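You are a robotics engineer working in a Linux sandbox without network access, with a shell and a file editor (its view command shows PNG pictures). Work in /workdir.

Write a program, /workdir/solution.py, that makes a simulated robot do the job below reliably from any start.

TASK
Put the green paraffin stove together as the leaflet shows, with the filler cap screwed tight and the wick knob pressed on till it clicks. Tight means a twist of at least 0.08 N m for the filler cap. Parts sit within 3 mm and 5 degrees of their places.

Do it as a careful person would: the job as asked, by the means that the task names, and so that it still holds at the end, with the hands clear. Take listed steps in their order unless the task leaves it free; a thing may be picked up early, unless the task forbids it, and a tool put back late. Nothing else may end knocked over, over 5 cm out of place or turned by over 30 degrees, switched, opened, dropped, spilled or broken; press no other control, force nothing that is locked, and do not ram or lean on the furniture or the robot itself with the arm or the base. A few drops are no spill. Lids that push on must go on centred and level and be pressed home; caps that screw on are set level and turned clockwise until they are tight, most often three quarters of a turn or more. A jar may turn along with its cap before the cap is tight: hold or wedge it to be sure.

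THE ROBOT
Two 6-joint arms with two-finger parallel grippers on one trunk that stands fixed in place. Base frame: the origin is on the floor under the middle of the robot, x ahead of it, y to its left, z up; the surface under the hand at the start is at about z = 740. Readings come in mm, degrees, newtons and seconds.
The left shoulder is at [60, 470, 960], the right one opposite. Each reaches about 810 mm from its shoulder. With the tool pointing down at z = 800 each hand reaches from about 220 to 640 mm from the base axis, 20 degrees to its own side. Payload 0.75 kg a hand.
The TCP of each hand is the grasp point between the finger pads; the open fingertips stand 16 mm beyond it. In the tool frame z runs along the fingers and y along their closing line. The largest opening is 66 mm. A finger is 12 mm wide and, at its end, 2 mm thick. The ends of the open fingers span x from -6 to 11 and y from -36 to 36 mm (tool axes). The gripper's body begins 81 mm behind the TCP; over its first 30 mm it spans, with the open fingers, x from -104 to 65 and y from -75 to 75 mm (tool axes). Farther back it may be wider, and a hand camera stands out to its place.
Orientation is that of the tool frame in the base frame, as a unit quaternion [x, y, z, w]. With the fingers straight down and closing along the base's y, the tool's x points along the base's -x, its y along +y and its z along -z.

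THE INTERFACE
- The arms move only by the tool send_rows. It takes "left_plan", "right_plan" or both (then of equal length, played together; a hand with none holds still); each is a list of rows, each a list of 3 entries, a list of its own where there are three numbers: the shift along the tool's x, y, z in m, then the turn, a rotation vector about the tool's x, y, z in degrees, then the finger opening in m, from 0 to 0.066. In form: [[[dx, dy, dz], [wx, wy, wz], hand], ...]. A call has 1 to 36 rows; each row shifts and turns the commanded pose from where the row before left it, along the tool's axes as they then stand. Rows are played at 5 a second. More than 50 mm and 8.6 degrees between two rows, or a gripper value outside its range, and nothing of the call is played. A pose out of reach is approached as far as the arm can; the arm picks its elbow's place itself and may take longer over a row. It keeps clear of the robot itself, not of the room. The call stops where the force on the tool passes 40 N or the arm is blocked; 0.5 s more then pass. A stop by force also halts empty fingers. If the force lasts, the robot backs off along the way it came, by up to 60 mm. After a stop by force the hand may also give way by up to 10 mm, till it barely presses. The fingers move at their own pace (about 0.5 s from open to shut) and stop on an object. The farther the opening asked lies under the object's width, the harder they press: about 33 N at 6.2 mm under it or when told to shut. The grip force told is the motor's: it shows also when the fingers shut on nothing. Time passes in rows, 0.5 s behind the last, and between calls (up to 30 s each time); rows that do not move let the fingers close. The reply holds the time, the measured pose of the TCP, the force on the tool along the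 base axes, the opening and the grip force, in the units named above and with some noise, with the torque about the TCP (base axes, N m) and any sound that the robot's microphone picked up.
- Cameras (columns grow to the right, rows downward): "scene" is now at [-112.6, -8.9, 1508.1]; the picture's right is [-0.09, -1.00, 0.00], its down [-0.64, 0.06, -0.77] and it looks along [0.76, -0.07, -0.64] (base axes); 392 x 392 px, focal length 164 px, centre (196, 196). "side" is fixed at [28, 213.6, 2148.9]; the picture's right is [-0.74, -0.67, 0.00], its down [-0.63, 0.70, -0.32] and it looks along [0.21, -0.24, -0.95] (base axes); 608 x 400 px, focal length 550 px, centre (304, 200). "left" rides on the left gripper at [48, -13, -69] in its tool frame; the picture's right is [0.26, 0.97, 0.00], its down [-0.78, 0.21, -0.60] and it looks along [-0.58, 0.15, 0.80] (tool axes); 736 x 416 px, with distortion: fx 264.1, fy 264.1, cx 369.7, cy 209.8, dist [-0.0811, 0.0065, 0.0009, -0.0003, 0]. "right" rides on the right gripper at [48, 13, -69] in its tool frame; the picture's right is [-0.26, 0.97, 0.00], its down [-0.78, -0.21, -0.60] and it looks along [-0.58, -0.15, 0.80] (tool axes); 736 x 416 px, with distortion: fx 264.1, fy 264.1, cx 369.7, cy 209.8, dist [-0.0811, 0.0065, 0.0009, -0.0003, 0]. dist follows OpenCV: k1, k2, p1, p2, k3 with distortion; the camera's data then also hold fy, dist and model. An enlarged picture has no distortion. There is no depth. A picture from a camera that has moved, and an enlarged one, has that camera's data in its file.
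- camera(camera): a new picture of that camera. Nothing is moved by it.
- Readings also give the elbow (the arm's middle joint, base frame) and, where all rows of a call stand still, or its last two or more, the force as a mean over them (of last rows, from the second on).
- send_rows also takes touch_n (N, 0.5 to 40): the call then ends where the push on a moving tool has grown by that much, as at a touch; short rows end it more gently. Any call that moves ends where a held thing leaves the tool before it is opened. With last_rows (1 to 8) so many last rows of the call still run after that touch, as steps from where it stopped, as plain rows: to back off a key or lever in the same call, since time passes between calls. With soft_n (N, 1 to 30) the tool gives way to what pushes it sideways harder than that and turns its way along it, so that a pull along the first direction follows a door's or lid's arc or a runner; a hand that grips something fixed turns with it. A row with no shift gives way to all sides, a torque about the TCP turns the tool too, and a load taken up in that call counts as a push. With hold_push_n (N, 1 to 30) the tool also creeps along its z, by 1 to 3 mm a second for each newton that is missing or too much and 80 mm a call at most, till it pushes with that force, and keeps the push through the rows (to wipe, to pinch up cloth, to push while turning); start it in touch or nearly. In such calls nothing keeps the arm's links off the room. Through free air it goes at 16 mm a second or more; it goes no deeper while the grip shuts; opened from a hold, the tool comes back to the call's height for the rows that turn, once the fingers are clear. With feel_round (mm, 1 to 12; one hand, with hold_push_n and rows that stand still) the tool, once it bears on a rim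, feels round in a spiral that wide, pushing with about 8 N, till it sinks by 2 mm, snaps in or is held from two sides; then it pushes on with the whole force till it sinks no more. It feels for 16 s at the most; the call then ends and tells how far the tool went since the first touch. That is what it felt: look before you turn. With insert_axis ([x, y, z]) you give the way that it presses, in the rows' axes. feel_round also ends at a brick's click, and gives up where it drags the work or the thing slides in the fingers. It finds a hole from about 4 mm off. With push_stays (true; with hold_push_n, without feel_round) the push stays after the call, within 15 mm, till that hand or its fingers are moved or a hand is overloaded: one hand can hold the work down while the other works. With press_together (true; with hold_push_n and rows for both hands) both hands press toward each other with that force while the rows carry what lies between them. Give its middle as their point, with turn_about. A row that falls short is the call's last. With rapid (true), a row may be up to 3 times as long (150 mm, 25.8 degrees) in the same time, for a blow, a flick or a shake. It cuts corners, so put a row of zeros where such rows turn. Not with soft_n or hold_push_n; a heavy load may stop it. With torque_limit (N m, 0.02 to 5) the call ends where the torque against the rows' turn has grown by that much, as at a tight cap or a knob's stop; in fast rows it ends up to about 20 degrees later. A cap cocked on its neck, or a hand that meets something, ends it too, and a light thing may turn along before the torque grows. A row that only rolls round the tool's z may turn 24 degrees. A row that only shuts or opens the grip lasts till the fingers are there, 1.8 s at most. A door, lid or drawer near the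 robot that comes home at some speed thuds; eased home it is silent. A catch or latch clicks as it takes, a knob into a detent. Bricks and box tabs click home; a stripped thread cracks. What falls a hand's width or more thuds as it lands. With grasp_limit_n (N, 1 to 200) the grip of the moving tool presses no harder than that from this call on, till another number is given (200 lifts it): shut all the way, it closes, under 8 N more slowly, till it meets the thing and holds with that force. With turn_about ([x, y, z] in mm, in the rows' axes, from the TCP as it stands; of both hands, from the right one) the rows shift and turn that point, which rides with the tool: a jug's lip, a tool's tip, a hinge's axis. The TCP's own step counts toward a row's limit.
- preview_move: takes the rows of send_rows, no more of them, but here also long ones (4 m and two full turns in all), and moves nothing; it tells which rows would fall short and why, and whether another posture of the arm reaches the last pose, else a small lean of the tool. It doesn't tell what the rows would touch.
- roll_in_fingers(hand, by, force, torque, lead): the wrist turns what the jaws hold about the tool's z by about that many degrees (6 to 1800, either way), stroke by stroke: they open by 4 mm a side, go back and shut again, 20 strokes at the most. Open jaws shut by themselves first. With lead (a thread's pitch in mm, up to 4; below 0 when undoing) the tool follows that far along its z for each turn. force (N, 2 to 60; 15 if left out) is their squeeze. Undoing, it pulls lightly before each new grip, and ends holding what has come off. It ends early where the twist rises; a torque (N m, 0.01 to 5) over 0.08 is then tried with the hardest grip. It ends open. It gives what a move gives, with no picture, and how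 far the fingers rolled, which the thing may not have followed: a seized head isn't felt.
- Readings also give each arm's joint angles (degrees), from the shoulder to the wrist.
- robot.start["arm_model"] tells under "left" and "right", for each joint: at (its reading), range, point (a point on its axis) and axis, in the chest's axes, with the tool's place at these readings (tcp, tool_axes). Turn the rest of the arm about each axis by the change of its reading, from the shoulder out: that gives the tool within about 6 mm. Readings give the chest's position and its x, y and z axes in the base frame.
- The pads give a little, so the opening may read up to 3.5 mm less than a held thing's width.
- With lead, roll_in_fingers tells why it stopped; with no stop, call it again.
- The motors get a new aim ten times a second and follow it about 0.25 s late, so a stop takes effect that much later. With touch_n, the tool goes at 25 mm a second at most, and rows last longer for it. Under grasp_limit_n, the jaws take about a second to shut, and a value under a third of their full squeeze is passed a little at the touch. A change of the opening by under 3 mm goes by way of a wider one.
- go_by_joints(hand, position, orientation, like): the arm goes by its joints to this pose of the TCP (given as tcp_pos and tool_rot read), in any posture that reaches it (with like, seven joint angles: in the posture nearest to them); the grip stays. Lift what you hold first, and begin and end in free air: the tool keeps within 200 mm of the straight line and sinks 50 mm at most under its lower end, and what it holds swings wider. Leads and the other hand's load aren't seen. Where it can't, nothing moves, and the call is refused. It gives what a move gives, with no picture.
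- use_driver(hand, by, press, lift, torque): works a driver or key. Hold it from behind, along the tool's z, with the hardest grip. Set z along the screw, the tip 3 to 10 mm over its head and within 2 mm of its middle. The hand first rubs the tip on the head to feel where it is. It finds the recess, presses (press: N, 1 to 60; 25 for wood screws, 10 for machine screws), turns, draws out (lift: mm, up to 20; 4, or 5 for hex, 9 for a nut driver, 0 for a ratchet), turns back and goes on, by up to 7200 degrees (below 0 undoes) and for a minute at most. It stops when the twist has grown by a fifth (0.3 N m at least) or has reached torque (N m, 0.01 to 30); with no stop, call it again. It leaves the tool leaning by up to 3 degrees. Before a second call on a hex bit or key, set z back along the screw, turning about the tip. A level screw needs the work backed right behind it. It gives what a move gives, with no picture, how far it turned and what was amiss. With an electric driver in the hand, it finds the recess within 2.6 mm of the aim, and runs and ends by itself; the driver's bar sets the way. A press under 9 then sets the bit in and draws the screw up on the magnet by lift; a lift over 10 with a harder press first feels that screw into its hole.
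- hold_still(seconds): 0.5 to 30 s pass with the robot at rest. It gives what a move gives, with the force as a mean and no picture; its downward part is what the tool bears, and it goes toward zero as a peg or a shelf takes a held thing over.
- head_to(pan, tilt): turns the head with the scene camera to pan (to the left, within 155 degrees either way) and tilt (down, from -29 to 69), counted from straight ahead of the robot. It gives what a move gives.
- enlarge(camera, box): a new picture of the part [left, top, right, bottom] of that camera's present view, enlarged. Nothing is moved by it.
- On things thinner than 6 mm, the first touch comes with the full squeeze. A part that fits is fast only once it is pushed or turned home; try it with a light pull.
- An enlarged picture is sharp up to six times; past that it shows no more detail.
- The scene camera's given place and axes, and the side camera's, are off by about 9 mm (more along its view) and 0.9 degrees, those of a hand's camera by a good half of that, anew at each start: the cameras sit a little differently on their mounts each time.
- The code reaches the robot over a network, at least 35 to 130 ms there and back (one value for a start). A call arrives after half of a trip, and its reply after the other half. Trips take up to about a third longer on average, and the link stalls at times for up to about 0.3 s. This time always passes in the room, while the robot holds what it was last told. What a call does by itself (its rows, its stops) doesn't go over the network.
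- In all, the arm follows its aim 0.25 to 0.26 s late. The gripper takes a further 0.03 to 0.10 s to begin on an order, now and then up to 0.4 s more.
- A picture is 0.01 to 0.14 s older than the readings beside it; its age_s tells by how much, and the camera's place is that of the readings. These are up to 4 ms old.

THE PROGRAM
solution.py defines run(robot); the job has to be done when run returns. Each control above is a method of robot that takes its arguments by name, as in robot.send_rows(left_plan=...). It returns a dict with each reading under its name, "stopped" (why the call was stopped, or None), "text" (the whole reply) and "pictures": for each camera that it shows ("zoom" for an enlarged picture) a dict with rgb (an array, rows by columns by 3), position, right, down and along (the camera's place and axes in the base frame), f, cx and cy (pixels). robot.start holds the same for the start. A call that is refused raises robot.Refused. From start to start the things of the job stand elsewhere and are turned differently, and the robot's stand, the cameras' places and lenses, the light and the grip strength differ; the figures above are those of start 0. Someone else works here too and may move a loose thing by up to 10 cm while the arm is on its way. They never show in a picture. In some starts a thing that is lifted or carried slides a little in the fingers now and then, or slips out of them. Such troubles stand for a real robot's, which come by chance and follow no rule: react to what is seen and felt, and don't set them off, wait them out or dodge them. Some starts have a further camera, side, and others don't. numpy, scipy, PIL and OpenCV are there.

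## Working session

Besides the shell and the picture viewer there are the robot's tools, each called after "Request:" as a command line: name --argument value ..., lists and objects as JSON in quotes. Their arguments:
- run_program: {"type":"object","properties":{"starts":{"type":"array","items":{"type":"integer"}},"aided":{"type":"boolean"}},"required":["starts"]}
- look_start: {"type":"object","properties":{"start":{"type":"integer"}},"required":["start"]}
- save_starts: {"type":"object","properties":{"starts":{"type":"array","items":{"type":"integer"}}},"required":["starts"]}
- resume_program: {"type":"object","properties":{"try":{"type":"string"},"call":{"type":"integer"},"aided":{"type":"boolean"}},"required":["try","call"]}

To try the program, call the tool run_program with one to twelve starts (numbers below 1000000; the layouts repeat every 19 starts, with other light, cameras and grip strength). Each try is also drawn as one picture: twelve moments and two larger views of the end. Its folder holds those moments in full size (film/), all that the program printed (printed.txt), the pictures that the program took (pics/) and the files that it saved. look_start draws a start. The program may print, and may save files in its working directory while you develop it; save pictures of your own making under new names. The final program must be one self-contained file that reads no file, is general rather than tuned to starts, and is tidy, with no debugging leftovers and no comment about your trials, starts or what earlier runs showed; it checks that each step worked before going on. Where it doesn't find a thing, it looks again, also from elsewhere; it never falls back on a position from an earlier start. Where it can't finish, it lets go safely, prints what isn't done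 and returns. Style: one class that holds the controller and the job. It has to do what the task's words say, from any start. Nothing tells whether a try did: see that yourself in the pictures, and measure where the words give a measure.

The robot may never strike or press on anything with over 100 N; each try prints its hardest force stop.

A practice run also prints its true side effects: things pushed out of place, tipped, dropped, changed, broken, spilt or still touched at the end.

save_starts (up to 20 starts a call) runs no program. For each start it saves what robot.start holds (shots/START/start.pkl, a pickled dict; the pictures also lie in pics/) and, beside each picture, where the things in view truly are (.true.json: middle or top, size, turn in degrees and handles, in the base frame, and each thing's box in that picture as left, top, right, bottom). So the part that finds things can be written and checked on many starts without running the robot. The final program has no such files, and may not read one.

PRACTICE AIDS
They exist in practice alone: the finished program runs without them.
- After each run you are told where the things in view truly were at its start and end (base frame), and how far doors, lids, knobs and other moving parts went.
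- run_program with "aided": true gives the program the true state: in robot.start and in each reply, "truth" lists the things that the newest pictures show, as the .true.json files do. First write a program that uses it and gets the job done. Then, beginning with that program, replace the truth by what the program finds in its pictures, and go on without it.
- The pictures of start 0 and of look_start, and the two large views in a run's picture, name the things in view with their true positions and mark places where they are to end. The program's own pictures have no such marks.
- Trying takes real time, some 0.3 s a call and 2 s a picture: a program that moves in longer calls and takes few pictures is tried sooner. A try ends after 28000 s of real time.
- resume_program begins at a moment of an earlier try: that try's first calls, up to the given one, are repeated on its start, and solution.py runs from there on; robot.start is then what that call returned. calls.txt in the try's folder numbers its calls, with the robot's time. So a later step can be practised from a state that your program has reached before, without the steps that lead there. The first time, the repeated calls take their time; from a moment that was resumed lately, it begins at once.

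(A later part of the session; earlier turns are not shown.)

```bash
cd /workdir; cat src/70_handle.py src/80_job.py; cat dev/dev_tail.py dev/e5.py dev/mk.sh dev/res.py
```

```text
    # -------------------------------------------------------------- picking up

    def opening_at(self, kind, T, columns):
        """The opening that leaves most room, to the part and to its neighbours, at this pose."""
        def room(gap):
            return min(gap / 2, self.room(apply(T, self.finger_points(kind.width + gap)), columns))
        return kind.width + max(np.linspace(kind.gap, min(kind.gap, NARROW_GAP), 5), key=room)

    def resight(self, arm, part, spread, reach):
        """Measures a standing part afresh, from where the hand is."""
        fit = self.measure(part, self.close_up(arm, part, 6 + reach), part.pose, spread, reach)
        if fit.support < 0.4 or fit.count < 25:
            self.lose(part)
            raise Trouble("the %s is no longer where it was seen" % part.kind.name)
        part.pose = fit.pose

    def pick(self, part, way):
        arm, kind = way.arm, part.kind
        hold = self.grasp(way.hold, way.heading, way.lean)
        over = max(t.high for t in kind.shape.tubes) - way.hold[2] + 8
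        columns = self.obstacles()
        start = self.reach(arm, part.pose @ hold @ pose(p=(0, 0, -20 * (way.lean > 5))))
        for rise in over + (15 if way.lean > 5 else 35) + np.arange(0, 100, 15):
            hover = self.raised(arm, start, rise)[-1]
            if self.clearance(arm, self.tool(arm, hover), columns) > 15:
                break
        self.travel(arm, hover)
        self.resight(arm, part, [3, 3, 1.2, 0.6, 0.6, 3], 4)
        T = part.pose @ hold
        self.set_fingers(arm, self.opening_at(kind, T, self.obstacles(part)))
        self.glide(arm, lifted(T, over + 4), 20)
        self.settle(arm, lifted(T, over), within=1.5, heights=(-4, 6))
        self.glide(arm, lifted(T, 4), 7)
        self.resight(arm, part, [1.2, 1.2, 1, 0.4, 0.4, 1], 2)
        T = part.pose @ hold
        self.settle(arm, T)
        arm.grip = inverse(self.tool(arm)) @ part.pose
        arm.grip[1, 3] -= apply(arm.grip, turn(2, way.heading) @ way.hold)[1]
        self.set_fingers(arm, 0)
        arm.held = part
        self.check_width(arm)
        self.glide(arm, lifted(self.tool(arm), self.way_out(part, part.pose)), 9)
        self.check_grip(arm)

    def check_width(self, arm):
        part, width = arm.held, self.reply[arm.name + "_gripper_width"]
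        if not part.kind.width - 5 < width < part.kind.width + 3:
            raise Trouble("the %s isn't in the fingers" % part.kind.name)

    def check_grip(self, arm):
        """Measures how the held part lies in the fingers."""
        part = arm.held
        self.check_width(arm)
        view = self.close_up(arm, part, 10)
        fit = self.measure(part, view, view.tool @ arm.grip, [1, 1, 1.5, 2, 2, 1], 3)
        if fit.support < 0.35:
            raise Trouble("the %s isn't to be seen in the fingers" % part.kind.name)
        arm.grip = inverse(view.tool) @ fit.pose

    # ------------------------------------------------------------ putting down

    def see_tank(self, arm):
        """The tank's pose as this hand sees it from here."""
        view = self.snap(arm, apply(self.tank, np.r_[ring(12) * 108 + UP * 52, ring(12) * 85 + UP * 90]))
        fit = self.refine(TANK_SHAPE, self.tank, view, self.tank, [1.5, 1.5, 0.8, 0.2, 0.2, 1.2],
                          (4, 3, 2, 1.2, 0.7, 0.5), self.things(TANK_SHAPE))
        if fit.support < 0.35 or fit.count < 40:
            raise Trouble("the tank isn't where it was seen")
        x, y, _, _, _, yaw = difference(self.tank, fit.pose)
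        self.tank = self.tank @ pose(turn(2, yaw), (x / 2, y / 2, 0))
        return fit.pose

    def carry(self, arm, place):
        """Brings the held part over a place; returns the turn about its axis that suits the arm."""
        part = arm.held
        rise, columns = self.way_out(part, place), self.obstacles(part)
        turns = [pose(turn(2, a)) for a in range(0, 360, 120 if part.kind is SUPPORT else 6)]
        costs = [self.strain(arm, part.kind, place @ spin @ inverse(arm.grip), rise, columns, 3) for spin in turns]
        if min(costs) == np.inf:
            raise Trouble("the %s can't be set down as it is held" % part.kind.name)
        if part.kind is CAP:
            costs = [cost + arm.side * self.reach(arm, place @ spin @ inverse(arm.grip))[5] / 10
                     if cost < np.inf else cost for cost, spin in zip(costs, turns)]
        spin = turns[np.argmin(costs)]
        over = self.reach(arm, lifted(place @ spin @ inverse(arm.grip), rise))
        self.travel(arm, self.raised(arm, over, 10)[-1])
        self.check_grip(arm)
        return spin

    def sink(self, arm, T, push=2.5):
        """Lowers the tool to T and a little against it; returns how far above T it came to rest."""
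        start, last = self.tool(arm), self.joints(arm)
        height = above = first = self.miss(arm, T, arm.grip[:3, 3])[1]
        while height > -push and above - height < push + 1:
            height = max(height - 4.5, -push)
            goal = self.reach(arm, lifted(start, height - first))
            self.turn_joints(arm, goal - last, 2)
            last, above = goal, self.miss(arm, T, arm.grip[:3, 3])[1]
        return above

    def enter(self, arm, T):
        """Eases the held part into the mouth of its guide; False if it stands on the rim."""
        foot, entry = arm.grip[:3, 3], arm.held.kind.entry
        self.settle(arm, lifted(T, entry + 2.2), foot, 0.4, (-1.6, 1.2))
        for _ in range(4):
            above = self.miss(arm, T, foot)[1]
            if above < entry - 2:
                return True
            self.step_to(arm, lifted(T, above - 1.8), foot)
        return self.miss(arm, T, foot)[1] < entry - 2

    def insert(self, arm, seat):
        """Lowers the held part onto a seat of the tank; returns how far above it it came to rest."""
        entry = arm.held.kind.entry
        seat = seat @ self.carry(arm, self.tank @ seat)
        T = self.see_tank(arm) @ seat @ inverse(arm.grip)
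        if self.miss(arm, T)[1] > entry + 35:
            self.glide(arm, lifted(T, entry + 14), 14, arm.grip[:3, 3])
            self.check_grip(arm)
            T = self.see_tank(arm) @ seat @ inverse(arm.grip)
        for shift in np.r_[np.zeros((2, 3)), 0.9 * ring(4)]:
            T = pose(p=shift) @ T
            self.glide(arm, lifted(T, entry + 8), 14, arm.grip[:3, 3])
            self.step_to(arm, lifted(T, entry + 4), arm.grip[:3, 3])
            if self.enter(arm, T):
                return self.sink(arm, T)
            self.relax(arm)
            self.glide(arm, lifted(self.tool(arm), 10))
            self.check_grip(arm)
            T = self.see_tank(arm) @ seat @ inverse(arm.grip)
        raise Trouble("the %s won't go in" % arm.held.kind.name)

    def set_down(self, arm, spot):
        T = spot @ self.carry(arm, spot) @ inverse(arm.grip)
        self.glide(arm, lifted(T, 8), 14)
        self.step_to(arm, lifted(T, 3))
        self.sink(arm, T)
        self.let_go(arm)

    def relax(self, arm):
        """Takes the push off the joints, so that the hand stays put when it opens."""
        q = self.joints(arm)
        forward, width = self.lags(arm, q)
        arm.slack = np.full(6, 0.5)
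        self.play(arm, [q - forward - width / 2], rest=0)

    def let_go(self, arm):
        """Opens the fingers and lifts them off the part."""
        part, T = arm.held, self.tool(arm)
        part.pose = T @ arm.grip
        self.relax(arm)
        self.set_fingers(arm, self.opening_at(part.kind, T, self.obstacles(part)))
        arm.held = None
        top = part.pose[2, 3] + max(t.high for t in part.kind.shape.tubes)
        self.glide(arm, lifted(T, top + 10 - apply(T, PAD)[2]), 8)
        self.follow(arm, self.raised(arm, self.joints(arm), 30))
        self.set_fingers(arm, FULL_OPENING)

    # --------------------------------------------------------------------- the job

    def bear_down(self, arm, force):
        """Adds so much to the push straight down, by bending the soft joints."""
        J = self.jacobian(arm, self.joints(arm), arm.grip[:3, 3])
        self.turn_joints(arm, np.degrees(-force * J[2]) / 1000 / JOINT_STIFFNESS, 3)

    def press_on(self, arm):
        """Presses the held knob down, harder and harder, till it clicks."""
        for _ in range(9):
            self.bear_down(arm, 4)
            if "click" in self.reply["text"].lower():
                return
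        raise Trouble("the wick knob didn't click")

    def roll(self, arm, angle, rows):
        """Turns the hand clockwise about its own axis; returns the twist that resists, in N m."""
        self.turn_joints(arm, np.r_[np.zeros(5), arm.side * angle], rows)
        return arm.side * (arm.command - self.joints(arm))[5] * JOINT_STIFFNESS[5]

    def screw_on(self, arm):
        """Turns the held cap clockwise till it is tight."""
        total = 0
        for stroke in range(5):
            self.set_fingers(arm, 0, grasp_limit_n=10)
            self.bear_down(arm, 3)
            while arm.side * self.joints(arm)[5] < JOINT_HIGH[5] - 22:
                twist = self.roll(arm, 20, 4); total += 20
                self.log('  roll',total,'twist %.3f'%twist,'M',self.reply[arm.name+'_ft_torque'],'F',self.reply[arm.name+'_force'],'w',self.reply[arm.name+'_gripper_width'],self.reply[arm.name+'_grasp_force'],'foot',apply(inverse(self.tank)@self.tool(arm),arm.grip[:3,3]))
                if twist > 0.17:
                    self.play(arm,[],3); self.log('  rest twist',arm.side * (arm.command - self.joints(arm))[5] * JOINT_STIFFNESS[5],self.reply[arm.name+'_ft_torque'])
                    self.roll(arm,-0.5,1)
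                    self.set_fingers(arm, CAP.width + 10, grasp_limit_n=200)
                    return
            self.relax(arm)
            self.set_fingers(arm, CAP.width + 10)
            self.roll(arm, -300, 16)
            v=self.close_up(arm,arm.held,10); fit=self.measure(arm.held,v,v.tool@arm.grip,[2,2,3,1,1,1],4); arm.grip=inverse(v.tool)@fit.pose
            self.log('cap at',(inverse(self.tank)@fit.pose)[:3,3],'grip',arm.grip[:3,3])
            T=self.tool(arm); T=pose(p=fit.pose[:3,3]-apply(T,[0,0,21.5]))@T
            self.step_to(arm,lifted(T,1),np.array([0,0,21.5])); self.settle(arm,T,np.array([0,0,21.5]))
            arm.grip=inverse(self.tool(arm))@fit.pose
        self.set_fingers(arm, CAP.width + 10, grasp_limit_n=200)

    def fetch(self, kind, seat):
        """Takes a part of this kind in the hand that can seat it, by way of the board if need be."""
        for _ in range(4):
            plan = min((self.plan(part, self.tank @ seat) for part in self.parts
                        if part.kind is kind and not part.seated), key=lambda plan: plan.cost)
            if plan.way is None:
                break
            self.pick(plan.part, plan.way)
            if plan.spot is None:
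                return plan.way.arm
            self.set_down(plan.way.arm, plan.spot)
            plan.part.relays += 1
        raise Trouble("no arm can take the %s to its place" % kind.name)

    def back_off(self):
        """After a mishap: lifts the hand, and opens it unless it still holds its part."""
        arm = self.active
        self.relax(arm)
        if arm.held is None:
            self.set_fingers(arm, max(arm.opening, self.reply[arm.name + "_gripper_width"] + 8))
        self.follow(arm, self.raised(arm, self.joints(arm), 60))

    def mount(self, kind, at):
        seat = pose(p=(*at, kind.seat))
        for _ in range(5):
            try:
                self.find_parts()
                arm = self.active if self.active.held else self.fetch(kind, seat)
                part = arm.held
                above = self.insert(arm, seat)
                self.log('ABOVE',above); print(kind.name,'above %.1f'%above); self.mark('in%d'%self.step)
                if kind is CAP:
                    self.screw_on(arm)
                if kind is KNOB:
                    self.press_on(arm)
                self.let_go(arm)
                self.resight(arm, part, [3, 3, 3, 2, 2, 3], 4)
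                self.log('final',(inverse(self.see_tank(arm))@part.pose)[:3,3]-seat[:3,3])
                part.seated = True
                return
            except Trouble as trouble:
                print(trouble); self.log('TROUBLE',trouble)
                if self.active.held:
                    self.log('giving up on it'); part=self.active.held
                    self.follow(self.active, self.raised(self.active, self.joints(self.active), self.way_out(part,self.place_of(part))+20))
                    self.set_down(self.active, self.free_spots(part)[0]); part.seated=True; return
                self.back_off()
        raise Trouble("the %s isn't fitted" % kind.name)

# ---- development aids
import pickle, time, traceback, base64, os
np.set_printoptions(precision=2, suppress=True, linewidth=170)
KINDS=dict(CAP=CAP,KNOB=KNOB,NARROW=NARROW,WIDE=WIDE,SPREADER=SPREADER,SHIELD=SHIELD,POST=POST,SUPPORT=SUPPORT)
TRUE={'filler cap':CAP,'wick knob':KNOB,'narrow burner sleeve':NARROW,'wide burner sleeve':WIDE,'flame spreader':SPREADER,'heat shield':SHIELD,'stove post':POST,'pot support':SUPPORT}
class Counted:
    def __init__(s,robot,n=0): s.r=robot; s.calls=n; s.start=dict(robot.start); s.Refused=robot.Refused
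    def __getattr__(s,k):
        def f(**a):
            r=getattr(s.r,k)(**a); s.calls+=1; return r
        return f
class DevBase(StoveAssembler):
    def __init__(s, robot, state=None):
        s.views=[]; s.k=0; s.truth=robot.start.get('truth'); s.trace=[]; s.logf=open('log.txt','w'); print('wall',time.strftime('%X'),file=s.logf); s.t0=time.time(); s.marks={}
        robot=Counted(robot,CALL if state else 0)
        if state:
            robot.start=dict(robot.hold_still(seconds=0.5),arm_model=state['arm_model'],pictures=state['pictures'])
        super().__init__(robot)
        if state: s.restore(state)
    def log(s,*a):
        print('[%d %.0f]'%(s.robot.calls,s.reply['time_s']),*a,file=s.logf,flush=True)
    def state(s):
        st={k:v for k,v in s.__dict__.items() if k in('tank','model','rough_tank','surveyed','holders')}
        st['arms']=[{k:v for k,v in a.__dict__.items() if k not in('lens','held')} for a in s.arms]
        st['held']=[None if a.held is None else [p is a.held for p in s.parts].index(True) for a in s.arms]
        st['parts']=[{k:v for k,v in p.__dict__.items() if k!='kind'} for p in s.parts]
        st['active']=None if s.active is None else int(s.active is s.arms[1])
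        st['arm_model']=s.robot.start['arm_model']
        st['pictures']={k:dict(v,rgb=np.zeros(v['rgb'].shape[:2]+(0,),'u1')) for k,v in s.robot.start['pictures'].items()}
        return st
    def restore(s,st):
        for k in('tank','model','rough_tank','surveyed','holders'):
            if k in st: setattr(s,k,st[k])
        for p,d in zip(s.parts,st['parts']): p.__dict__.update(d)
        if not s.holders: s.holders=[p.pose for p in s.parts if p.kind is POST and p.pose is not None]
        for a,d,h in zip(s.arms,st['arms'],st['held']): a.__dict__.update(d); a.held=None if h is None else s.parts[h]
        s.active=None if st['active'] is None else s.arms[st['active']]
    def mark(s,name):
        s.marks[name]=(s.robot.calls,pickle.loads(pickle.dumps(s.state()))); pickle.dump(s.marks,open('marks.pkl','wb')); s.log('MARK',name,'real %.0f'%(time.time()-s.t0))
    def snap(s, arm, points=None):
        v=super().snap(arm, points); v.n=s.robot.calls; v.raw=np.clip(v.image+.5,0,255).astype('u1'); s.views.append(dict(image=v.raw,f=v.f,centre=v.centre,pose=v.pose,tool=v.tool,q=v.q,arm=arm.name,opening=v.opening,n=v.n,tag=None,fits=[])); v.rec=s.views[-1]; return v
    def play(s,arm,commands,rest=1,**o):
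        r=None; super().play(arm,commands,rest,**o); R=s.reply
        s.trace.append(dict(n=s.robot.calls,t=R['time_s'],arm=arm.name,cmd=arm.command,q=s.joints(arm),tool=s.tool(arm),F=R[arm.name+'_force'],M=R[arm.name+'_ft_torque'],w=R[arm.name+'_gripper_width'],g=R[arm.name+'_grasp_force'],rows=len(commands)))
        extra=[l for l in R['text'].split('\n') if not(l.startswith(('left_','right_','time_s','chest','head')))]
        if r or any(k in R['text'].lower() for k in('sound','click','thud','short','left the')): s.log('TEXT',r,extra)
        return r
    def step_to(s,arm,T,point=PAD,*a,**k):
        super().step_to(arm,T,point,*a,**k); t=s.trace[-1]; t['goal']=T; t['point']=point; t['miss']=apply(s.tool(arm),point)-apply(T,point)
        if getattr(s,'verbose',0): s.log('  step miss',t['miss'],'lag',t['q']-t['cmd'])
    def sink(s,arm,T,*a,**k):
        foot=arm.grip[:3,3]; m0=apply(s.tool(arm),foot)-apply(T,foot); r=super().sink(arm,T,*a,**k)
        s.log('SINK from',m0,'to',apply(s.tool(arm),foot)-apply(T,foot),'F',s.reply[arm.name+'_force']); return r
    def measure(s,part,v,prior,spread,reach=3.0):
        s.inner=1; fit=super().measure(part,v,prior,spread,reach); s.inner=0; return s.draw(fit,part.kind.shape,v,prior,spread,reach,s.things(part))
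    def refine(s,shape,T,v,prior,spread,reaches,screens=()):
        fit=super().refine(shape,T,v,prior,spread,reaches,screens)
        return fit if getattr(s,'inner',0) else s.draw(fit,shape,v,prior,spread,reaches,screens)
    def confirm(s,*a):
        d=getattr(s,'drawing',0); s.drawing=0; r=super().confirm(*a); s.drawing=d; return r
    def draw(s,fit,shape,v,prior,spread,reaches,screens):
        if getattr(s,'drawing',0):
            name=next((k for k,x in KINDS.items() if x.shape is shape),'TANK' if shape is TANK_SHAPE else 'other')
            pv=pose(p=shape.pivot); d=difference(prior@pv,fit.pose@pv)
            s.log('fit',name,'pic',v.n,'sup %.2f/%d'%(fit.support,fit.count),'d',d,'tilt %.1f'%angle_between(fit.pose[:3,2],UP))
            v.rec['fits'].append(dict(name=name,prior=prior,pose=fit.pose,spread=spread,reaches=reaches,screens=[(next((k for k,x in KINDS.items() if x.shape is sh),'TANK'),S) for sh,S in screens]))
            im=v.raw.copy(); p,_=s.outline(shape,fit.pose,v,screens)
            for u in s.pixels(v,p,fit.pose): cv2.circle(im,tuple(int(x*16) for x in u),16,(255,0,255),-1,cv2.LINE_AA,4)
            cv2.putText(im,'%d %s %.2f'%(v.n,name,fit.support),(4,30),0,0.6,(255,255,0)); cv2.imwrite('o%04d_%s.jpg'%(v.n,name),im[...,::-1])
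        return fit
    def dump(s):
        keep=[dict(v,image=cv2.imencode('.png',v['image'])[1]) for v in s.views if v['tag'] or v['fits']]
        pickle.dump(dict(views=keep,tank=s.tank,model=getattr(s,'model',None),mounts={a.name:a.mount for a in s.arms},trace=s.trace,truth=s.truth),open('dump.pkl','wb'))
    def setup(s):
        for a in s.arms:
            s.anchor(a); s.follow(a,s.sweep(a,[s.joints(a),PARKED]))
        s.find_tank(); s.calibrate(); s.log('cal',s.tank[:3,3],np.linalg.norm(s.misfits(s.model),axis=1)); s.log(s.model[4:].reshape(2,18))
    def from_truth(s):
        tk=next(t for t in s.truth if t['name']=='stove tank'); off=s.tank[:3,3]-[*tk['centre'][:2],752]
        for t in s.truth:
            if t['name'] in TRUE:
                p=next(p for p in s.parts if p.kind is TRUE[t['name']] and p.pose is None)
                p.pose=pose(turn(2,t['yaw']+(90 if p.kind is SUPPORT else 0)),np.r_[t['centre'][:2],752]+off)
        s.surveyed=True
    def pick(s,part,way):
        s.log('PICK',part.kind.name,way.arm.name,way.hold,way.lean,way.heading,'at',part.pose[:3,3]); super().pick(part,way); a=way.arm
        s.log('picked width',s.reply[a.name+'_gripper_width'],s.reply[a.name+'_grasp_force'],'grip',a.grip[:3,3]); s.mark('held%d'%s.step)
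    def set_down(s,arm,spot): s.log('RELAY',spot[:3,3]); super().set_down(arm,spot)
    def view_field(s,*a):
        v=super().view_field(*a); v.rec['tag']=('survey',); return v
    def locate(s,part,views):
        super().locate(part,views); s.log('LOCATE',part.kind.name,None if part.pose is None else part.pose[:3,3])
    def bear_down(s,arm,force):
        super().bear_down(arm,force); s.log('  bear',force,'foot',apply(inverse(s.tank)@s.tool(arm),arm.grip[:3,3]),'F',s.reply[arm.name+'_force'])
    def enter(s,arm,T):
        r=super().enter(arm,T); s.log('ENTER',r,apply(s.tool(arm),arm.grip[:3,3])-apply(T,arm.grip[:3,3]),'tilt %.1f'%angle_between((s.tool(arm)@arm.grip)[:3,2],UP)); return r
def rolltext(R): return [l for l in R['text'].split('\n') if not l.startswith(('left_','right_','chest','head'))]
def run(robot):
    resumed='STATE' in globals()
    s=DevBase(robot,STATE if resumed else None)
    try:
        if not resumed:
            s.setup(); s.mark('cal')
        s.find_parts(); s.mark('survey')
        s.drawing=1; s.verbose=1
        for s.step,(kind,at) in enumerate(STEPS):
            if resumed and s.step<int(''.join(c for c in MARK if c.isdigit()) or 0): continue
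            s.mark('part%d'%s.step)
            try: s.mount(kind,at)
            except Trouble as t: print('FAILED',t); s.log('FAILED',t)
    except Exception: print(traceback.format_exc()[-700:])
    s.dump()
#!/bin/bash
cd /workdir; cat src/[0-8]*.py dev/dev_tail.py "$@" > solution.py; python3 -c "import ast;ast.parse(open('solution.py').read())"
# usage: res.py run mark exp.py  -> builds solution.py with the state embedded, prints the call number
import sys,pickle,base64,subprocess,zlib
run,mark,exp=sys.argv[1:4]
n,st=pickle.load(open('/workdir/runs/%s/marks.pkl'%run,'rb'))[mark]; n-=run.startswith('010')
open('/workdir/tmp/state.py','w').write("import zlib\nSTATE=pickle.loads(zlib.decompress(base64.b64decode(%r)))\nMARK=%r; CALL=%d\n"%(base64.b64encode(zlib.compress(pickle.dumps(st))),mark,n))
subprocess.run(['/workdir/dev/mk.sh','tmp/state.py',exp]); print('call',n)
```

```bash
cd /workdir; cat dev/mock.py dev/ld.py dev/mont.py; ls runs/016_start0 | head -30; sed -n 1,60p runs/016_start0/log.txt | cut -c1-220
```

```text
# kinematic dry run of the job on the 19 layouts: no physics, no pictures
import sys,pickle,json,glob,time,traceback
exec(open('/workdir/dev/ld.py').read())
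class FakeRobot:
    Refused=ZeroDivisionError
    def __init__(s,start): s.start=start
class Mock(StoveAssembler):
    def __init__(s,n):
        st=pickle.load(open('/workdir/shots/%d/start.pkl'%n,'rb')); s.q={}; super().__init__(FakeRobot(st)); s.reply=dict(st,text='click'); s.t=0; s.calls=0; s.pics=0; s.notes=[]
        tr={}
        for f in glob.glob('/workdir/shots/%d/pics/*.true.json'%n):
            d=json.load(open(f))
            for t in (d if isinstance(d,list) else d['things']): tr[t['name'],tuple(t['centre'])]=t
        tk=next(t for t in tr.values() if t['name']=='stove tank'); s.tank=pose(p=[*tk['centre'][:2],752])
        for t in tr.values():
            if t['name'] in TRUE and TRUE[t['name']] is not POST:
                p=next(p for p in s.parts if p.kind is TRUE[t['name']]); p.pose=pose(turn(2,t['yaw']+(90 if p.kind is SUPPORT else 0)),[*t['centre'][:2],752])
        for p,x in zip([p for p in s.parts if p.kind is POST],(-95,-40,15)): p.pose=s.tank@pose(p=(x,-315,0)); s.holders.append(p.pose)
        for p in s.parts:
            if p.pose is None: p.pose=s.free_spots(p)[-1]; s.notes.append('invented '+p.kind.name)
        for a in s.arms: s.q[a.name]=PARKED.copy(); a.command=PARKED.copy()
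        s.active=s.arms[0]; s.turned=0
    def joints(s,arm): return s.q[arm.name] if arm.name in s.q else super().joints(arm)
    def lags(s,arm,q): return np.zeros(6),np.zeros(6)
    def play(s,arm,commands,rest=1,**o):
        P=[s.forward(arm,q) for q in [arm.command]+list(commands)]
        rows=sum(int(max(np.linalg.norm(d[:3])/48,np.linalg.norm(d[3:])/(8.4 if d[:5].any() else 23)))+1 for d in (difference(A,B).round(7) for A,B in zip(P,P[1:])))+rest
        s.t+=0.2*rows+0.6; s.calls+=1
        if len(commands): arm.command=commands[-1]; s.q[arm.name]=commands[-1].copy()
        s.reply.update({arm.name+'_gripper_width':max(arm.opening,s.width-1 if hasattr(s,'width') else 0),arm.name+'_ft_torque':0,arm.name+'_force':0,arm.name+'_grasp_force':0})
    def anchor(s,arm): pass
    def snap(s,arm,points=None): s.pics+=1; s.t+=0.3; return Record(tool=s.tool(arm),pose=s.tool(arm)@arm.mount,arm=arm)
    def measure(s,part,view,guess,spread,reach=3): return Record(pose=guess,support=0.7,count=100)
    def refine(s,shape,T,*a,**k): return Record(pose=T,support=0.7,count=100)
    def sink(s,arm,T,push=0): return super().sink(arm,T,0.01)
    def bear_down(s,arm,f): s.t+=1.2
    def roll(s,arm,angle,rows,*a,**k):
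        super().roll(arm,angle,rows,*a,**k); s.turned+=max(angle,0); return 0.3*(s.turned>500)
    def pick(s,part,way):
        s.width=part.kind.width; s.notes.append('%s:%s%d/%.0f'%(part.kind.name.split()[-1][:4] if 'sleeve' not in part.kind.name else part.kind.name[:4],way.arm.name[0],way.lean,way.cost)); super().pick(part,way)
    def set_down(s,arm,spot): s.notes[-1]+='*'; super().set_down(arm,spot)
    def log(s,*a):
        if a[0] in('TROUBLE','FAILED'): s.notes.append('!!'+str(a[1]))
    def mark(s,*a): pass
if __name__=='__main__':
  import io,contextlib
  for n in [int(a) for a in sys.argv[1:]] or range(19):
    t0=time.time(); s=Mock(n)
    with contextlib.redirect_stdout(io.StringIO()):
        for s.step,(kind,at) in enumerate(STEPS):
            try: s.mount(kind,at)
            except Trouble as t: s.notes.append('FAILED '+str(t))
    print(n,s.tank[:2,3],'%.0fs %dcalls %dpics cpu%.0f'%(s.t,s.calls,s.pics,time.time()-t0),' '.join(s.notes),flush=True)
import pickle,sys,glob,numpy as np,cv2
sys.path.insert(0,'/workdir/dev')
from mont import mont
src=''.join(open(f).read() for f in sorted(glob.glob('/workdir/src/[0-8]*.py')))
exec(src)
np.set_printoptions(precision=2,suppress=True,linewidth=170)
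S=StoveAssembler.__new__(StoveAssembler)
def load(run,name='dump.pkl'):
    d=pickle.load(open('/workdir/runs/%s/%s'%(run,name),'rb')); vs=[]
    for v in d['views']:
        im=(v['image'] if v['image'].ndim==3 else cv2.imdecode(v['image'],1)).astype('f4')
        r=Record(**v); r.image=im; r.green=(im[...,1]-im[...,0])/(im.sum(2)+40); r.size=np.array(im.shape[1::-1]); r.arm=Record(name=v['arm'],side=-1 if v['arm']=='left' else 1,mount=d['mounts'][v['arm']]); r.clear=None
        vs.append(r)
    return d,vs
def overlay(view,items,gain=1,rad=1):
    im=np.clip(view.image*gain,0,255).astype('u1').copy()
    for shape,T,col in items:
        p,_=S.outline(shape,T,view)
        for u in S.pixels(view,p,T): cv2.circle(im,tuple(int(v*16) for v in u),int(16*rad),col,-1,cv2.LINE_AA,4)
    return im
KINDS=dict(CAP=CAP,KNOB=KNOB,NARROW=NARROW,WIDE=WIDE,SPREADER=SPREADER,SHIELD=SHIELD,POST=POST,SUPPORT=SUPPORT)
SHAPES=dict({k:v.shape for k,v in KINDS.items()},TANK=TANK_SHAPE)
TRUE={'filler cap':CAP,'wick knob':KNOB,'narrow burner sleeve':NARROW,'wide burner sleeve':WIDE,'flame spreader':SPREADER,'heat shield':SHIELD,'stove post':POST,'pot support':SUPPORT}
import sys,glob
from PIL import Image, ImageDraw
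def mont(fs,cols,out='tmp/a.png',scale=1.0,label=True):
    ims=[Image.open(f).convert('RGB') if isinstance(f,str) else Image.fromarray(f) for f in fs]
    ims=[i.resize((int(i.width*scale),int(i.height*scale)),Image.LANCZOS) for i in ims]
    w=max(i.width for i in ims);h=max(i.height for i in ims)
    W=Image.new('RGB',(w*cols,h*((len(ims)+cols-1)//cols)))
    for k,i in enumerate(ims):
        if label and isinstance(fs[k],str): ImageDraw.Draw(i).text((2,2),fs[k].split('/')[-1],fill=(255,255,0))
        W.paste(i,((k%cols)*w,(k//cols)*h))
    W.save(out)
if __name__=='__main__':
    mont(sys.argv[3:],int(sys.argv[1]),scale=float(sys.argv[2]))
calls.txt
dump.pkl
film
film.png
log.txt
marks.pkl
o0079_CAP.jpg
o0086_CAP.jpg
o0093_CAP.jpg
o0096_CAP.jpg
o0097_TANK.jpg
o0128_CAP.jpg
o0153_CAP.jpg
o0181_CAP.jpg
o0215_CAP.jpg
o0216_TANK.jpg
o0219_KNOB.jpg
o0226_KNOB.jpg
o0240_KNOB.jpg
o0242_KNOB.jpg
o0243_TANK.jpg
pics
printed.txt
solution.py
wall 18:31:41
[57 145] cal [420.2  -29.17 751.7 ] [1.1  0.65 1.58 1.85 2.44 0.37 1.05 1.03 0.39 1.25 1.22 1.48 2.89 1.1  0.78 1.33 1.17 1.51 0.57 1.45 1.6  0.6  1.58 1.75]
[57 145] [[ 0.29  0.14  0.5  -0.4   0.21 -1.88 -4.71 -1.03  1.01 -0.58  0.41  0.02 -0.12  1.5   0.16  0.03 -0.45 -0.  ]
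 [-1.48  0.24  0.04  3.88  1.95 -4.07 -2.37 -2.25  6.58  0.25 -0.2   0.51  0.09 -1.49 -0.15  0.05 -0.31 -0.01]]
[57 145] MARK cal real 362
[76 180] LOCATE pot support [522.47 206.98 751.84]
[76 180] LOCATE heat shield [ 550.63 -291.5   751.86]
[76 180] LOCATE wide sleeve [340.2  311.32 751.5 ]
[76 180] LOCATE flame spreader [ 567.38 -147.11  751.79]
[76 180] LOCATE narrow sleeve [348.7  227.23 751.56]
[76 180] LOCATE filler cap [ 275.54 -329.27  751.65]
[76 180] LOCATE wick knob [ 385.55 -376.34  751.67]
[76 180] LOCATE post [ 433.61 -344.83  751.65]
[76 180] LOCATE post [ 323.65 -345.19  751.64]
[76 180] LOCATE post [ 378.62 -344.71  751.66]
[76 180] MARK survey real 454
[76 180] MARK part0 real 454
[76 180] PICK filler cap right (-2.7, 0, 7) 0 0 at [ 275.54 -329.27  751.65]
[79 205] fit CAP pic 79 sup 0.74/73 d [ 0.4   0.73  0.22  0.   -0.02 -0.  ] tilt 0.0
[81 208]   step miss [-0.58  0.07  0.16] lag [ 0.07  0.31 -0.64  0.03  0.22  0.05]
[82 209]   step miss [-0.59 -0.54 -0.21] lag [ 0.12  0.33 -0.6  -0.03  0.32  0.11]
[83 210]   step miss [-0.6   0.16 -0.53] lag [ 0.23  0.4  -0.52 -0.07  0.19  0.37]
[84 210]   step miss [-1.11 -0.35 -0.34] lag [ 0.49  0.46 -0.49 -0.21  0.36  0.5 ]
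[85 211]   step miss [ 0.02 -0.09  0.85] lag [ 0.41  0.16 -0.29 -0.06  0.2   0.56]
[86 211] fit CAP pic 86 sup 0.70/73 d [-0.01  0.06 -0.29 -0.   -0.02  0.  ] tilt 0.0
[87 212]   step miss [-0.25 -0.13  0.75] lag [ 0.36 -0.05 -0.19 -0.13  0.26  0.71]
[88 213]   step miss [-0.59 -0.62 -0.61] lag [ 0.27  0.09 -0.21  0.02  0.37  0.46]
[89 214]   step miss [0.4  0.4  0.02] lag [ 0.23  0.05 -0.14  0.07  0.09 -0.02]
[91 216]   step miss [-0.53  0.18  0.4 ] lag [ 0.2   1.61 -0.14  0.42 -0.16 -0.3 ]
[92 217]   step miss [-1.81 -1.33 -1.95] lag [ 0.24  2.   -0.07  0.53 -0.07 -0.4 ]
[93 217] fit CAP pic 93 sup 0.68/64 d [ 0.37 -0.01 -0.02  0.69 -0.26  0.  ] tilt 0.7
[93 217] picked width 28.4 33.4 grip [ 0.34  0.05 20.96]
[93 217] MARK held0 real 549
[96 229] fit CAP pic 96 sup 0.70/63 d [ 0.08 -0.04  0.07  0.16 -0.2  -0.  ] tilt 0.1
[97 229] fit TANK pic 97 sup 0.82/233 d [-0.04  0.09  0.17  0.    0.01  0.08] tilt 0.0
[98 230]   step miss [-0.74 -0.73 -1.34] lag [-0.06  0.54 -0.43 -0.12  0.34  0.3 ]
[99 231]   step miss [-0.25 -0.1  -0.09] lag [-0.    0.43 -0.21 -0.08  0.14  0.31]
[100 232]   step miss [-0.21  0.17  1.01] lag [ 0.05  0.3  -0.17 -0.08  0.15  0.33]
[101 233]   step miss [-0.56 -0.45 -0.8 ] lag [ 0.11  0.11  0.34 -0.09 -0.3   0.35]
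[102 233]   step miss [-1.24 -2.04 -2.92] lag [ 0.14  0.09  1.03 -0.11 -0.71  0.34]
[103 234]   step miss [-0.21 -0.25 -0.53] lag [ 0.12  0.5   0.37 -0.06  0.09  0.24]
[104 235]   step miss [ 0.75  0.24 -0.91] lag [ 0.06  0.83 -0.46 -0.06  0.89  0.18]
[105 236]   step miss [ 1.02  0.94 -0.34] lag [ 0.01  3.19 -0.66 -0.28  0.7   0.13]
[105 236] ENTER True [1.02 0.94 0.36] tilt 0.3
[106 237] SINK from [1.02 0.94 0.36] to [ 0.54  1.04 -0.33] F [-3.2, -6.7, 6.4]
[106 237] ABOVE -0.3252849305029031
[106 237] MARK in0 real 630
[108 239]   bear 3 foot [-80.94   2.7   66.92] F [1.7, 3.0, 7.5]
[109 240]   roll 20 twist 0.074 M [0.24, -0.12, -0.01] F [-2.8, -6.0, 4.8] w 28.8 11.2 foot [-80.72   2.3   66.82]
[110 242]   roll 40 twist 0.079 M [0.05, 0.05, 0.01] F [1.2, 2.6, 7.0] w 28.8 11.2 foot [-80.63   1.97  66.81]
[111 243]   roll 60 twist 0.048 M [0.01, -0.05, 0.01] F [1.6, 4.0, 6.6] w 28.8 11.4 foot [-80.69   1.46  66.52]
[112 244]   roll 80 twist 0.079 M [0.22, -0.16, 0.03] F [-3.4, -5.6, 3.9] w 28.8 11.4 foot [-81.16   1.09  66.42]
[113 246]   roll 100 twist 0.071 M [0.32, -0.29, 0.06] F [-6.4, -11.2, 3.2] w 28.8 11.1 foot [-81.48   0.86  66.25]
[114 247]   roll 120 twist 0.037 M [0.25, -0.21, 0.05] F [-2.4, -3.6, 4.2] w 28.8 11.4 foot [-81.79   0.86  65.97]
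[115 248]   roll 140 twist 0.002 M [0.29, -0.03, 0.02] F [-3.7, -7.0, 3.5] w 28.8 11.0 foot [-82.17   0.83  65.86]
[116 250]   roll 160 twist 0.105 M [0.09, -0.1, 0.08] F [-6.2, -8.6, 4.7] w 28.8 11.0 foot [-82.59   0.92  65.7 ]
[117 251]   roll 180 twist 0.059 M [-0.33, 0.21, 0.02] F [-0.6, -0.9, 7.7] w 28.8 11.4 foot [-83.1    1.38  65.69]
[118 252]   roll 200 twist 0.070 M [-0.22, 0.12, 0.02] F [-4.8, -6.3, 3.5] w 28.8 11.5 foot [-83.29   1.55  65.52]
[119 254]   roll 220 twist 0.049 M [-0.33, 0.26, 0.0] F [5.8, 9.3, 8.6] w 28.8 10.6 foot [-83.22   2.27  64.61]
[120 255]   roll 240 twist 0.029 M [0.33, -0.04, 0.0] F [-4.9, -8.0, 0.6] w 28.4 9.7 foot [-83.12   2.5   64.37]
```

View /workdir/start0/pics/000_scene.png

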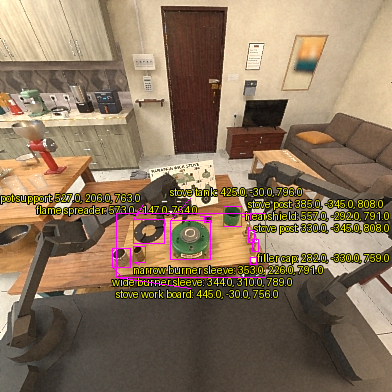

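```bash
cd /workdir; sed -n 60,400p runs/016_start0/log.txt | grep -v 'step miss' | cut -c1-200; cat runs/016_start0/printed.txt | head -30; ls tmp | head -50
```

```text
[120 255]   roll 240 twist 0.029 M [0.33, -0.04, 0.0] F [-4.9, -8.0, 0.6] w 28.4 9.7 foot [-83.12   2.5   64.37]
[121 257]   roll 260 twist 0.041 M [-0.08, 0.17, 0.02] F [-2.2, -3.3, 3.3] w 28.4 9.4 foot [-82.98   2.69  64.28]
[122 258]   roll 280 twist 0.040 M [0.25, 0.05, 0.03] F [-2.6, -2.7, 3.8] w 28.4 9.6 foot [-82.5    2.81  63.98]
[123 259]   roll 300 twist 0.049 M [-0.21, 0.23, -0.03] F [2.7, 6.1, 4.2] w 28.4 9.9 foot [-82.22   2.75  63.88]
[124 261]   roll 320 twist 0.070 M [-0.29, 0.26, 0.01] F [4.3, 9.5, 8.7] w 28.4 9.5 foot [-82.1    2.11  63.9 ]
[128 267] fit CAP pic 128 sup 0.71/73 d [ 2.44  1.77  1.48  0.22 -0.08 -0.  ] tilt 0.2
[128 267] cap at [-81.99   1.52  68.1 ] grip [-2.25  1.8  19.39]
[134 273]   bear 3 foot [-80.89   2.23  68.05] F [-2.3, -6.0, 4.9]
[135 274]   roll 340 twist 0.024 M [-0.01, 0.15, 0.02] F [2.1, 3.0, 8.1] w 29.2 9.1 foot [-80.74   1.79  67.83]
[136 276]   roll 360 twist 0.066 M [0.13, -0.01, 0.02] F [2.5, 1.9, 6.7] w 29.2 8.4 foot [-81.05   1.31  67.65]
[137 277]   roll 380 twist 0.045 M [0.19, -0.17, 0.09] F [-2.6, -6.9, 5.6] w 29.2 8.7 foot [-81.2    0.9   67.35]
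[138 279]   roll 400 twist 0.097 M [0.08, -0.1, 0.03] F [-0.5, -2.0, 6.3] w 29.2 8.3 foot [-81.43   0.89  66.99]
[139 280]   roll 420 twist 0.101 M [0.2, -0.16, 0.05] F [-7.0, -10.8, 4.8] w 29.2 8.2 foot [-81.96   0.66  66.83]
[140 281]   roll 440 twist 0.017 M [-0.29, 0.21, 0.01] F [-1.4, -2.4, 7.5] w 29.2 8.6 foot [-82.31   0.48  66.52]
[141 283]   roll 460 twist 0.004 M [-0.32, 0.26, -0.02] F [1.7, 2.2, 7.0] w 29.2 7.9 foot [-82.83   0.7   66.33]
[142 284]   roll 480 twist 0.006 M [-0.32, 0.23, -0.03] F [3.9, 7.9, 6.7] w 29.2 9.3 foot [-82.94   1.41  65.32]
[143 285]   roll 500 twist 0.035 M [-0.22, 0.18, -0.01] F [3.3, 5.8, 7.2] w 29.2 8.9 foot [-83.26   1.7   65.13]
[144 287]   roll 520 twist -0.014 M [0.24, 0.04, 0.03] F [-4.4, -7.2, 1.4] w 29.2 8.9 foot [-83.45   1.79  65.  ]
[145 288]   roll 540 twist 0.065 M [-0.15, 0.17, 0.03] F [0.4, 0.3, 3.5] w 29.2 9.4 foot [-83.41   2.09  65.13]
[146 290]   roll 560 twist 0.018 M [0.13, 0.04, 0.05] F [-1.2, -1.1, 3.7] w 29.2 8.7 foot [-83.26   2.24  65.02]
[147 291]   roll 580 twist 0.031 M [0.02, 0.1, 0.02] F [-0.4, -0.8, 4.0] w 29.2 9.2 foot [-83.03   2.19  64.78]
[148 292]   roll 600 twist 0.068 M [0.37, -0.21, 0.01] F [-6.1, -11.2, 0.7] w 29.2 9.0 foot [-83.23   1.51  64.65]
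[149 294]   roll 620 twist 0.032 M [-0.24, 0.2, -0.02] F [1.2, 2.5, 4.4] w 29.2 8.9 foot [-83.     1.19  64.51]
[153 300] fit CAP pic 153 sup 0.77/73 d [ 1.78  1.82 -0.37  0.02  0.05  0.  ] tilt 0.1
[153 300] cap at [-83.27   0.67  66.03] grip [-1.91  1.7  21.15]
[162 308]   bear 3 foot [-82.72   0.86  65.56] F [1.6, 4.5, 7.8]
[163 309]   roll 640 twist 0.069 M [-0.03, 0.12, -0.01] F [3.1, 5.3, 7.4] w 29.2 9.8 foot [-82.68   0.55  65.36]
[164 311]   roll 660 twist 0.090 M [0.09, 0.01, 0.02] F [2.1, 5.3, 7.4] w 29.2 9.2 foot [-82.81   0.49  65.17]
[165 312]   roll 680 twist 0.069 M [-0.28, 0.18, 0.04] F [4.9, 8.1, 8.3] w 29.2 9.7 foot [-82.86   0.41  64.86]
[166 313]   roll 700 twist 0.104 M [0.3, -0.23, 0.09] F [-3.0, -5.2, 3.7] w 29.2 9.2 foot [-82.92   0.41  64.78]
[167 315]   roll 720 twist 0.089 M [0.34, -0.29, 0.07] F [-5.4, -7.5, 2.8] w 29.2 9.7 foot [-83.02   0.37  64.58]
[168 316]   roll 740 twist 0.055 M [0.05, -0.06, 0.03] F [0.6, -0.2, 5.6] w 29.2 9.5 foot [-83.23   0.39  64.4 ]
[169 317]   roll 760 twist 0.089 M [0.3, -0.29, 0.08] F [-6.3, -7.4, 2.5] w 29.2 9.1 foot [-83.28   0.3   64.2 ]
[170 319]   roll 780 twist 0.053 M [0.04, 0.11, -0.04] F [0.6, 1.9, 3.9] w 29.2 9.8 foot [-83.45   0.49  63.5 ]
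[171 320]   roll 800 twist 0.075 M [0.21, -0.18, 0.05] F [-4.8, -6.4, 2.4] w 29.2 8.9 foot [-83.53   0.52  63.4 ]
[172 322]   roll 820 twist 0.081 M [0.25, -0.21, 0.08] F [-6.5, -8.5, 2.7] w 29.2 9.9 foot [-83.61   0.61  63.22]
[173 323]   roll 840 twist 0.022 M [-0.3, 0.29, -0.02] F [3.8, 8.3, 8.1] w 29.2 9.5 foot [-83.61   0.56  63.12]
[174 324]   roll 860 twist 0.070 M [0.31, -0.24, 0.06] F [-4.4, -8.3, 1.4] w 29.2 9.6 foot [-83.5    0.51  63.  ]
[175 326]   roll 880 twist 0.086 M [0.37, -0.22, 0.06] F [-3.5, -6.3, 1.0] w 29.2 9.5 foot [-83.4    0.4   62.61]
[176 327]   roll 900 twist 0.032 M [-0.2, 0.23, -0.03] F [2.6, 5.6, 5.3] w 29.2 9.3 foot [-83.32   0.19  62.51]
[177 328]   roll 920 twist 0.047 M [-0.19, 0.19, -0.06] F [3.2, 6.5, 4.8] w 29.2 9.1 foot [-83.28  -0.14  62.32]
[181 334] fit CAP pic 181 sup 0.81/73 d [ 2.41  0.41 -0.87  0.01  0.05  0.  ] tilt 0.3
[181 334] cap at [-83.73  -0.04  64.2 ] grip [-2.79  0.51 21.72]
[192 344]   bear 3 foot [-83.85  -0.4   63.14] F [-0.7, -1.8, 6.9]
[193 346]   roll 940 twist 0.021 M [-0.18, 0.21, 0.0] F [2.5, 2.8, 6.2] w 29.2 9.4 foot [-84.26  -0.34  63.03]
[194 347]   roll 960 twist 0.057 M [-0.22, 0.2, -0.01] F [0.9, 1.3, 5.9] w 29.2 9.2 foot [-84.46  -0.1   62.91]
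[195 348]   roll 980 twist 0.124 M [0.0, -0.08, 0.08] F [2.4, 2.1, 5.9] w 29.2 8.9 foot [-84.58   0.17  62.83]
[196 350]   roll 1000 twist 0.060 M [-0.23, 0.23, -0.01] F [5.5, 8.0, 7.8] w 29.2 9.3 foot [-84.47   0.46  62.61]
[197 351]   roll 1020 twist 0.047 M [-0.28, 0.19, -0.04] F [6.8, 8.7, 8.0] w 29.2 9.5 foot [-84.63   0.78  62.4 ]
[198 352]   roll 1040 twist 0.064 M [0.2, -0.29, 0.07] F [0.0, -3.5, 0.3] w 29.2 9.2 foot [-84.55   0.84  62.22]
[199 354]   roll 1060 twist 0.120 M [0.02, -0.1, 0.1] F [1.5, 2.1, 3.2] w 29.2 9.2 foot [-84.27   0.9   62.14]
[200 355]   roll 1080 twist 0.127 M [0.15, -0.15, 0.2] F [-0.7, -3.1, 4.0] w 29.5 10.3 foot [-84.81   0.07  62.17]
[201 356]   roll 1100 twist 0.128 M [0.33, -0.13, 0.13] F [-4.4, -9.2, 2.4] w 29.2 8.9 foot [-85.58   0.1   61.42]
[202 358]   roll 1120 twist 0.076 M [-0.28, 0.14, 0.03] F [3.9, 7.8, 5.9] w 28.8 7.3 foot [-87.61   0.71  60.02]
[203 360]   roll 1140 twist 0.056 M [0.29, -0.2, 0.11] F [-8.4, -9.6, 1.2] w 26.6 8.7 foot [-91.74   3.56  59.69]
[204 361]   roll 1160 twist 0.148 M [-0.15, 0.29, 0.13] F [-0.3, 7.6, 1.5] w 23.4 9.4 foot [-93.5    8.23  60.79]
[205 363]   roll 1180 twist 0.273 M [-0.27, 0.22, 0.13] F [1.5, 12.6, 2.7] w 18.0 5.7 foot [-93.23  12.23  63.01]
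[206 364]   rest twist 0.12618024355973556 [0.49, -0.02, 0.13]
[215 373] fit CAP pic 215 sup 0.70/73 d [ 4.54  2.01  2.06 -0.73 -0.21 -0.  ] tilt 0.6
[216 373] fit TANK pic 216 sup 0.82/309 d [-0.91 -0.51  0.02 -0.03  0.01  0.81] tilt 0.0
[216 373] final [-0.57 -1.39 -6.29]
[216 373] MARK part1 real 1256
[216 373] PICK wick knob right (0, 0, 10) 15 96 at [ 385.55 -376.34  751.67]
[219 384] fit KNOB pic 219 sup 0.63/72 d [ 0.34 -0.01  0.38  0.01 -0.03 -0.  ] tilt 0.0
[226 391] fit KNOB pic 226 sup 0.63/73 d [ 0.09 -0.06 -0.22  0.04 -0.03  0.  ] tilt 0.1
[240 404] fit KNOB pic 240 sup 0.62/64 d [0.11 0.01 0.99 0.19 0.15 0.  ] tilt 0.4
[240 404] picked width 23.0 32.9 grip [ 4.44 -0.06 21.56]
[240 404] MARK held1 real 1347
[242 411] fit KNOB pic 242 sup 0.66/64 d [-0.03 -0.26  0.16  0.05 -0.32 -0.  ] tilt 0.7
[243 411] fit TANK pic 243 sup 0.81/299 d [-0.31 -0.1  -0.16  0.01 -0.01 -0.02] tilt 0.0
[256 421] ENTER True [-0.47 -1.26 11.34] tilt 0.4
[259 424] SINK from [-0.47 -1.26 11.34] to [0.46 0.03 1.69] F [-1.1, -0.4, 8.5]
[259 424] ABOVE 1.6915840173230663
[259 424] MARK in1 real 1432
[260 425]   bear 4 foot [ 42.19 -71.93  66.59] F [1.6, 0.3, 11.8]
[261 426]   bear 4 foot [ 42.06 -72.02  66.61] F [-2.3, -2.2, 10.7]
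[262 428]   bear 4 foot [ 42.01 -72.07  66.48] F [0.7, 0.2, 13.6]
[263 429]   bear 4 foot [ 41.79 -72.12  66.47] F [15.5, 14.5, 20.5]
[264 430]   bear 4 foot [ 41.2  -72.79  65.13] F [9.6, 9.0, 19.4]
[265 431]   bear 4 foot [ 40.74 -73.26  64.66] F [10.3, 10.1, 21.1]
[266 432]   bear 4 foot [ 35.18 -78.98  55.7 ] F [4.6, 3.4, 26.5]
[267 433]   bear 4 foot [ 34.78 -79.46  55.67] F [13.4, 12.7, 30.1]
[269 435] TROUBLE the right arm was stopped: stopped in row 3 (right hand): the force on the tool passed its limit at 40 N (the readings are from after the stop); the commanded pose is now the measure
[269 435] giving up on it
[271 438] FAILED the right arm was stopped: stopped in row 5 (right hand): the held thing left the tool; the commanded pose is now the measured one
[271 438] MARK part2 real 1488
[272 440] TROUBLE the wick knob isn't in the fingers
[272 440] giving up on it
[273 442] RELAY [288.04  84.85 751.7 ]
[274 446] FAILED the wick knob isn't in the fingers
[274 446] MARK part3 real 1505
[275 451] TROUBLE the wick knob isn't in the fingers
[275 451] giving up on it
[276 452] RELAY [288.04  84.85 751.7 ]
[277 456] FAILED the wick knob isn't in the fingers
[277 456] MARK part4 real 1530
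[278 460] TROUBLE the wick knob isn't in the fingers
[278 460] giving up on it
[279 462] RELAY [288.04  84.85 751.7 ]
[280 466] FAILED the wick knob isn't in the fingers
[280 466] MARK part5 real 1553
[280 466] TROUBLE the wick knob can't be set down as it is held
[280 466] giving up on it
[281 467] RELAY [288.04  84.85 751.7 ]
[282 469] FAILED the wick knob isn't in the fingers
[282 469] MARK part6 real 1562
[283 474] TROUBLE the wick knob isn't in the fingers
[283 474] giving up on it
[284 475] RELAY [288.04  84.85 751.7 ]
[285 480] FAILED the wick knob isn't in the fingers
[285 480] MARK part7 real 1592
[286 484] TROUBLE the wick knob isn't in the fingers
[286 484] giving up on it
[287 486] RELAY [288.04  84.85 751.7 ]
[288 489] FAILED the wick knob isn't in the fingers
[288 489] MARK part8 real 1615
[289 494] TROUBLE the wick knob isn't in the fingers
[289 494] giving up on it
[290 495] RELAY [288.04  84.85 751.7 ]
[291 499] FAILED the wick knob isn't in the fingers
[291 499] MARK part9 real 1642
[292 503] TROUBLE the wick knob isn't in the fingers
[292 503] giving up on it
[293 505] RELAY [288.04  84.85 751.7 ]
[294 509] FAILED the wick knob isn't in the fingers
filler cap above -0.3
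wick knob above 1.7
the right arm was stopped: stopped in row 3 (right hand): the force on the tool passed its limit at 40 N (the readings are from after the stop); the commanded pose is now the measured one
FAILED the right arm was stopped: stopped in row 5 (right hand): the held thing left the tool; the commanded pose is now the measured one
the wick knob isn't in the fingers
FAILED the wick knob isn't in the fingers
the wick knob isn't in the fingers
FAILED the wick knob isn't in the fingers
the wick knob isn't in the fingers
FAILED the wick knob isn't in the fingers
the wick knob can't be set down as it is held
FAILED the wick knob isn't in the fingers
the wick knob isn't in the fingers
FAILED the wick knob isn't in the fingers
the wick knob isn't in the fingers
FAILED the wick knob isn't in the fingers
the wick knob isn't in the fingers
FAILED the wick knob isn't in the fingers
the wick knob isn't in the fingers
FAILED the wick knob isn't in the fingers
a.png
b.png
c.png
cal1.pkl
l1.py
l2.py
m1.pkl
m1.txt
m2.txt
state.py
t.py
t1.pkl
t2.pkl
t3.pkl
u.py
v1.py
v2.py
v3.py
```

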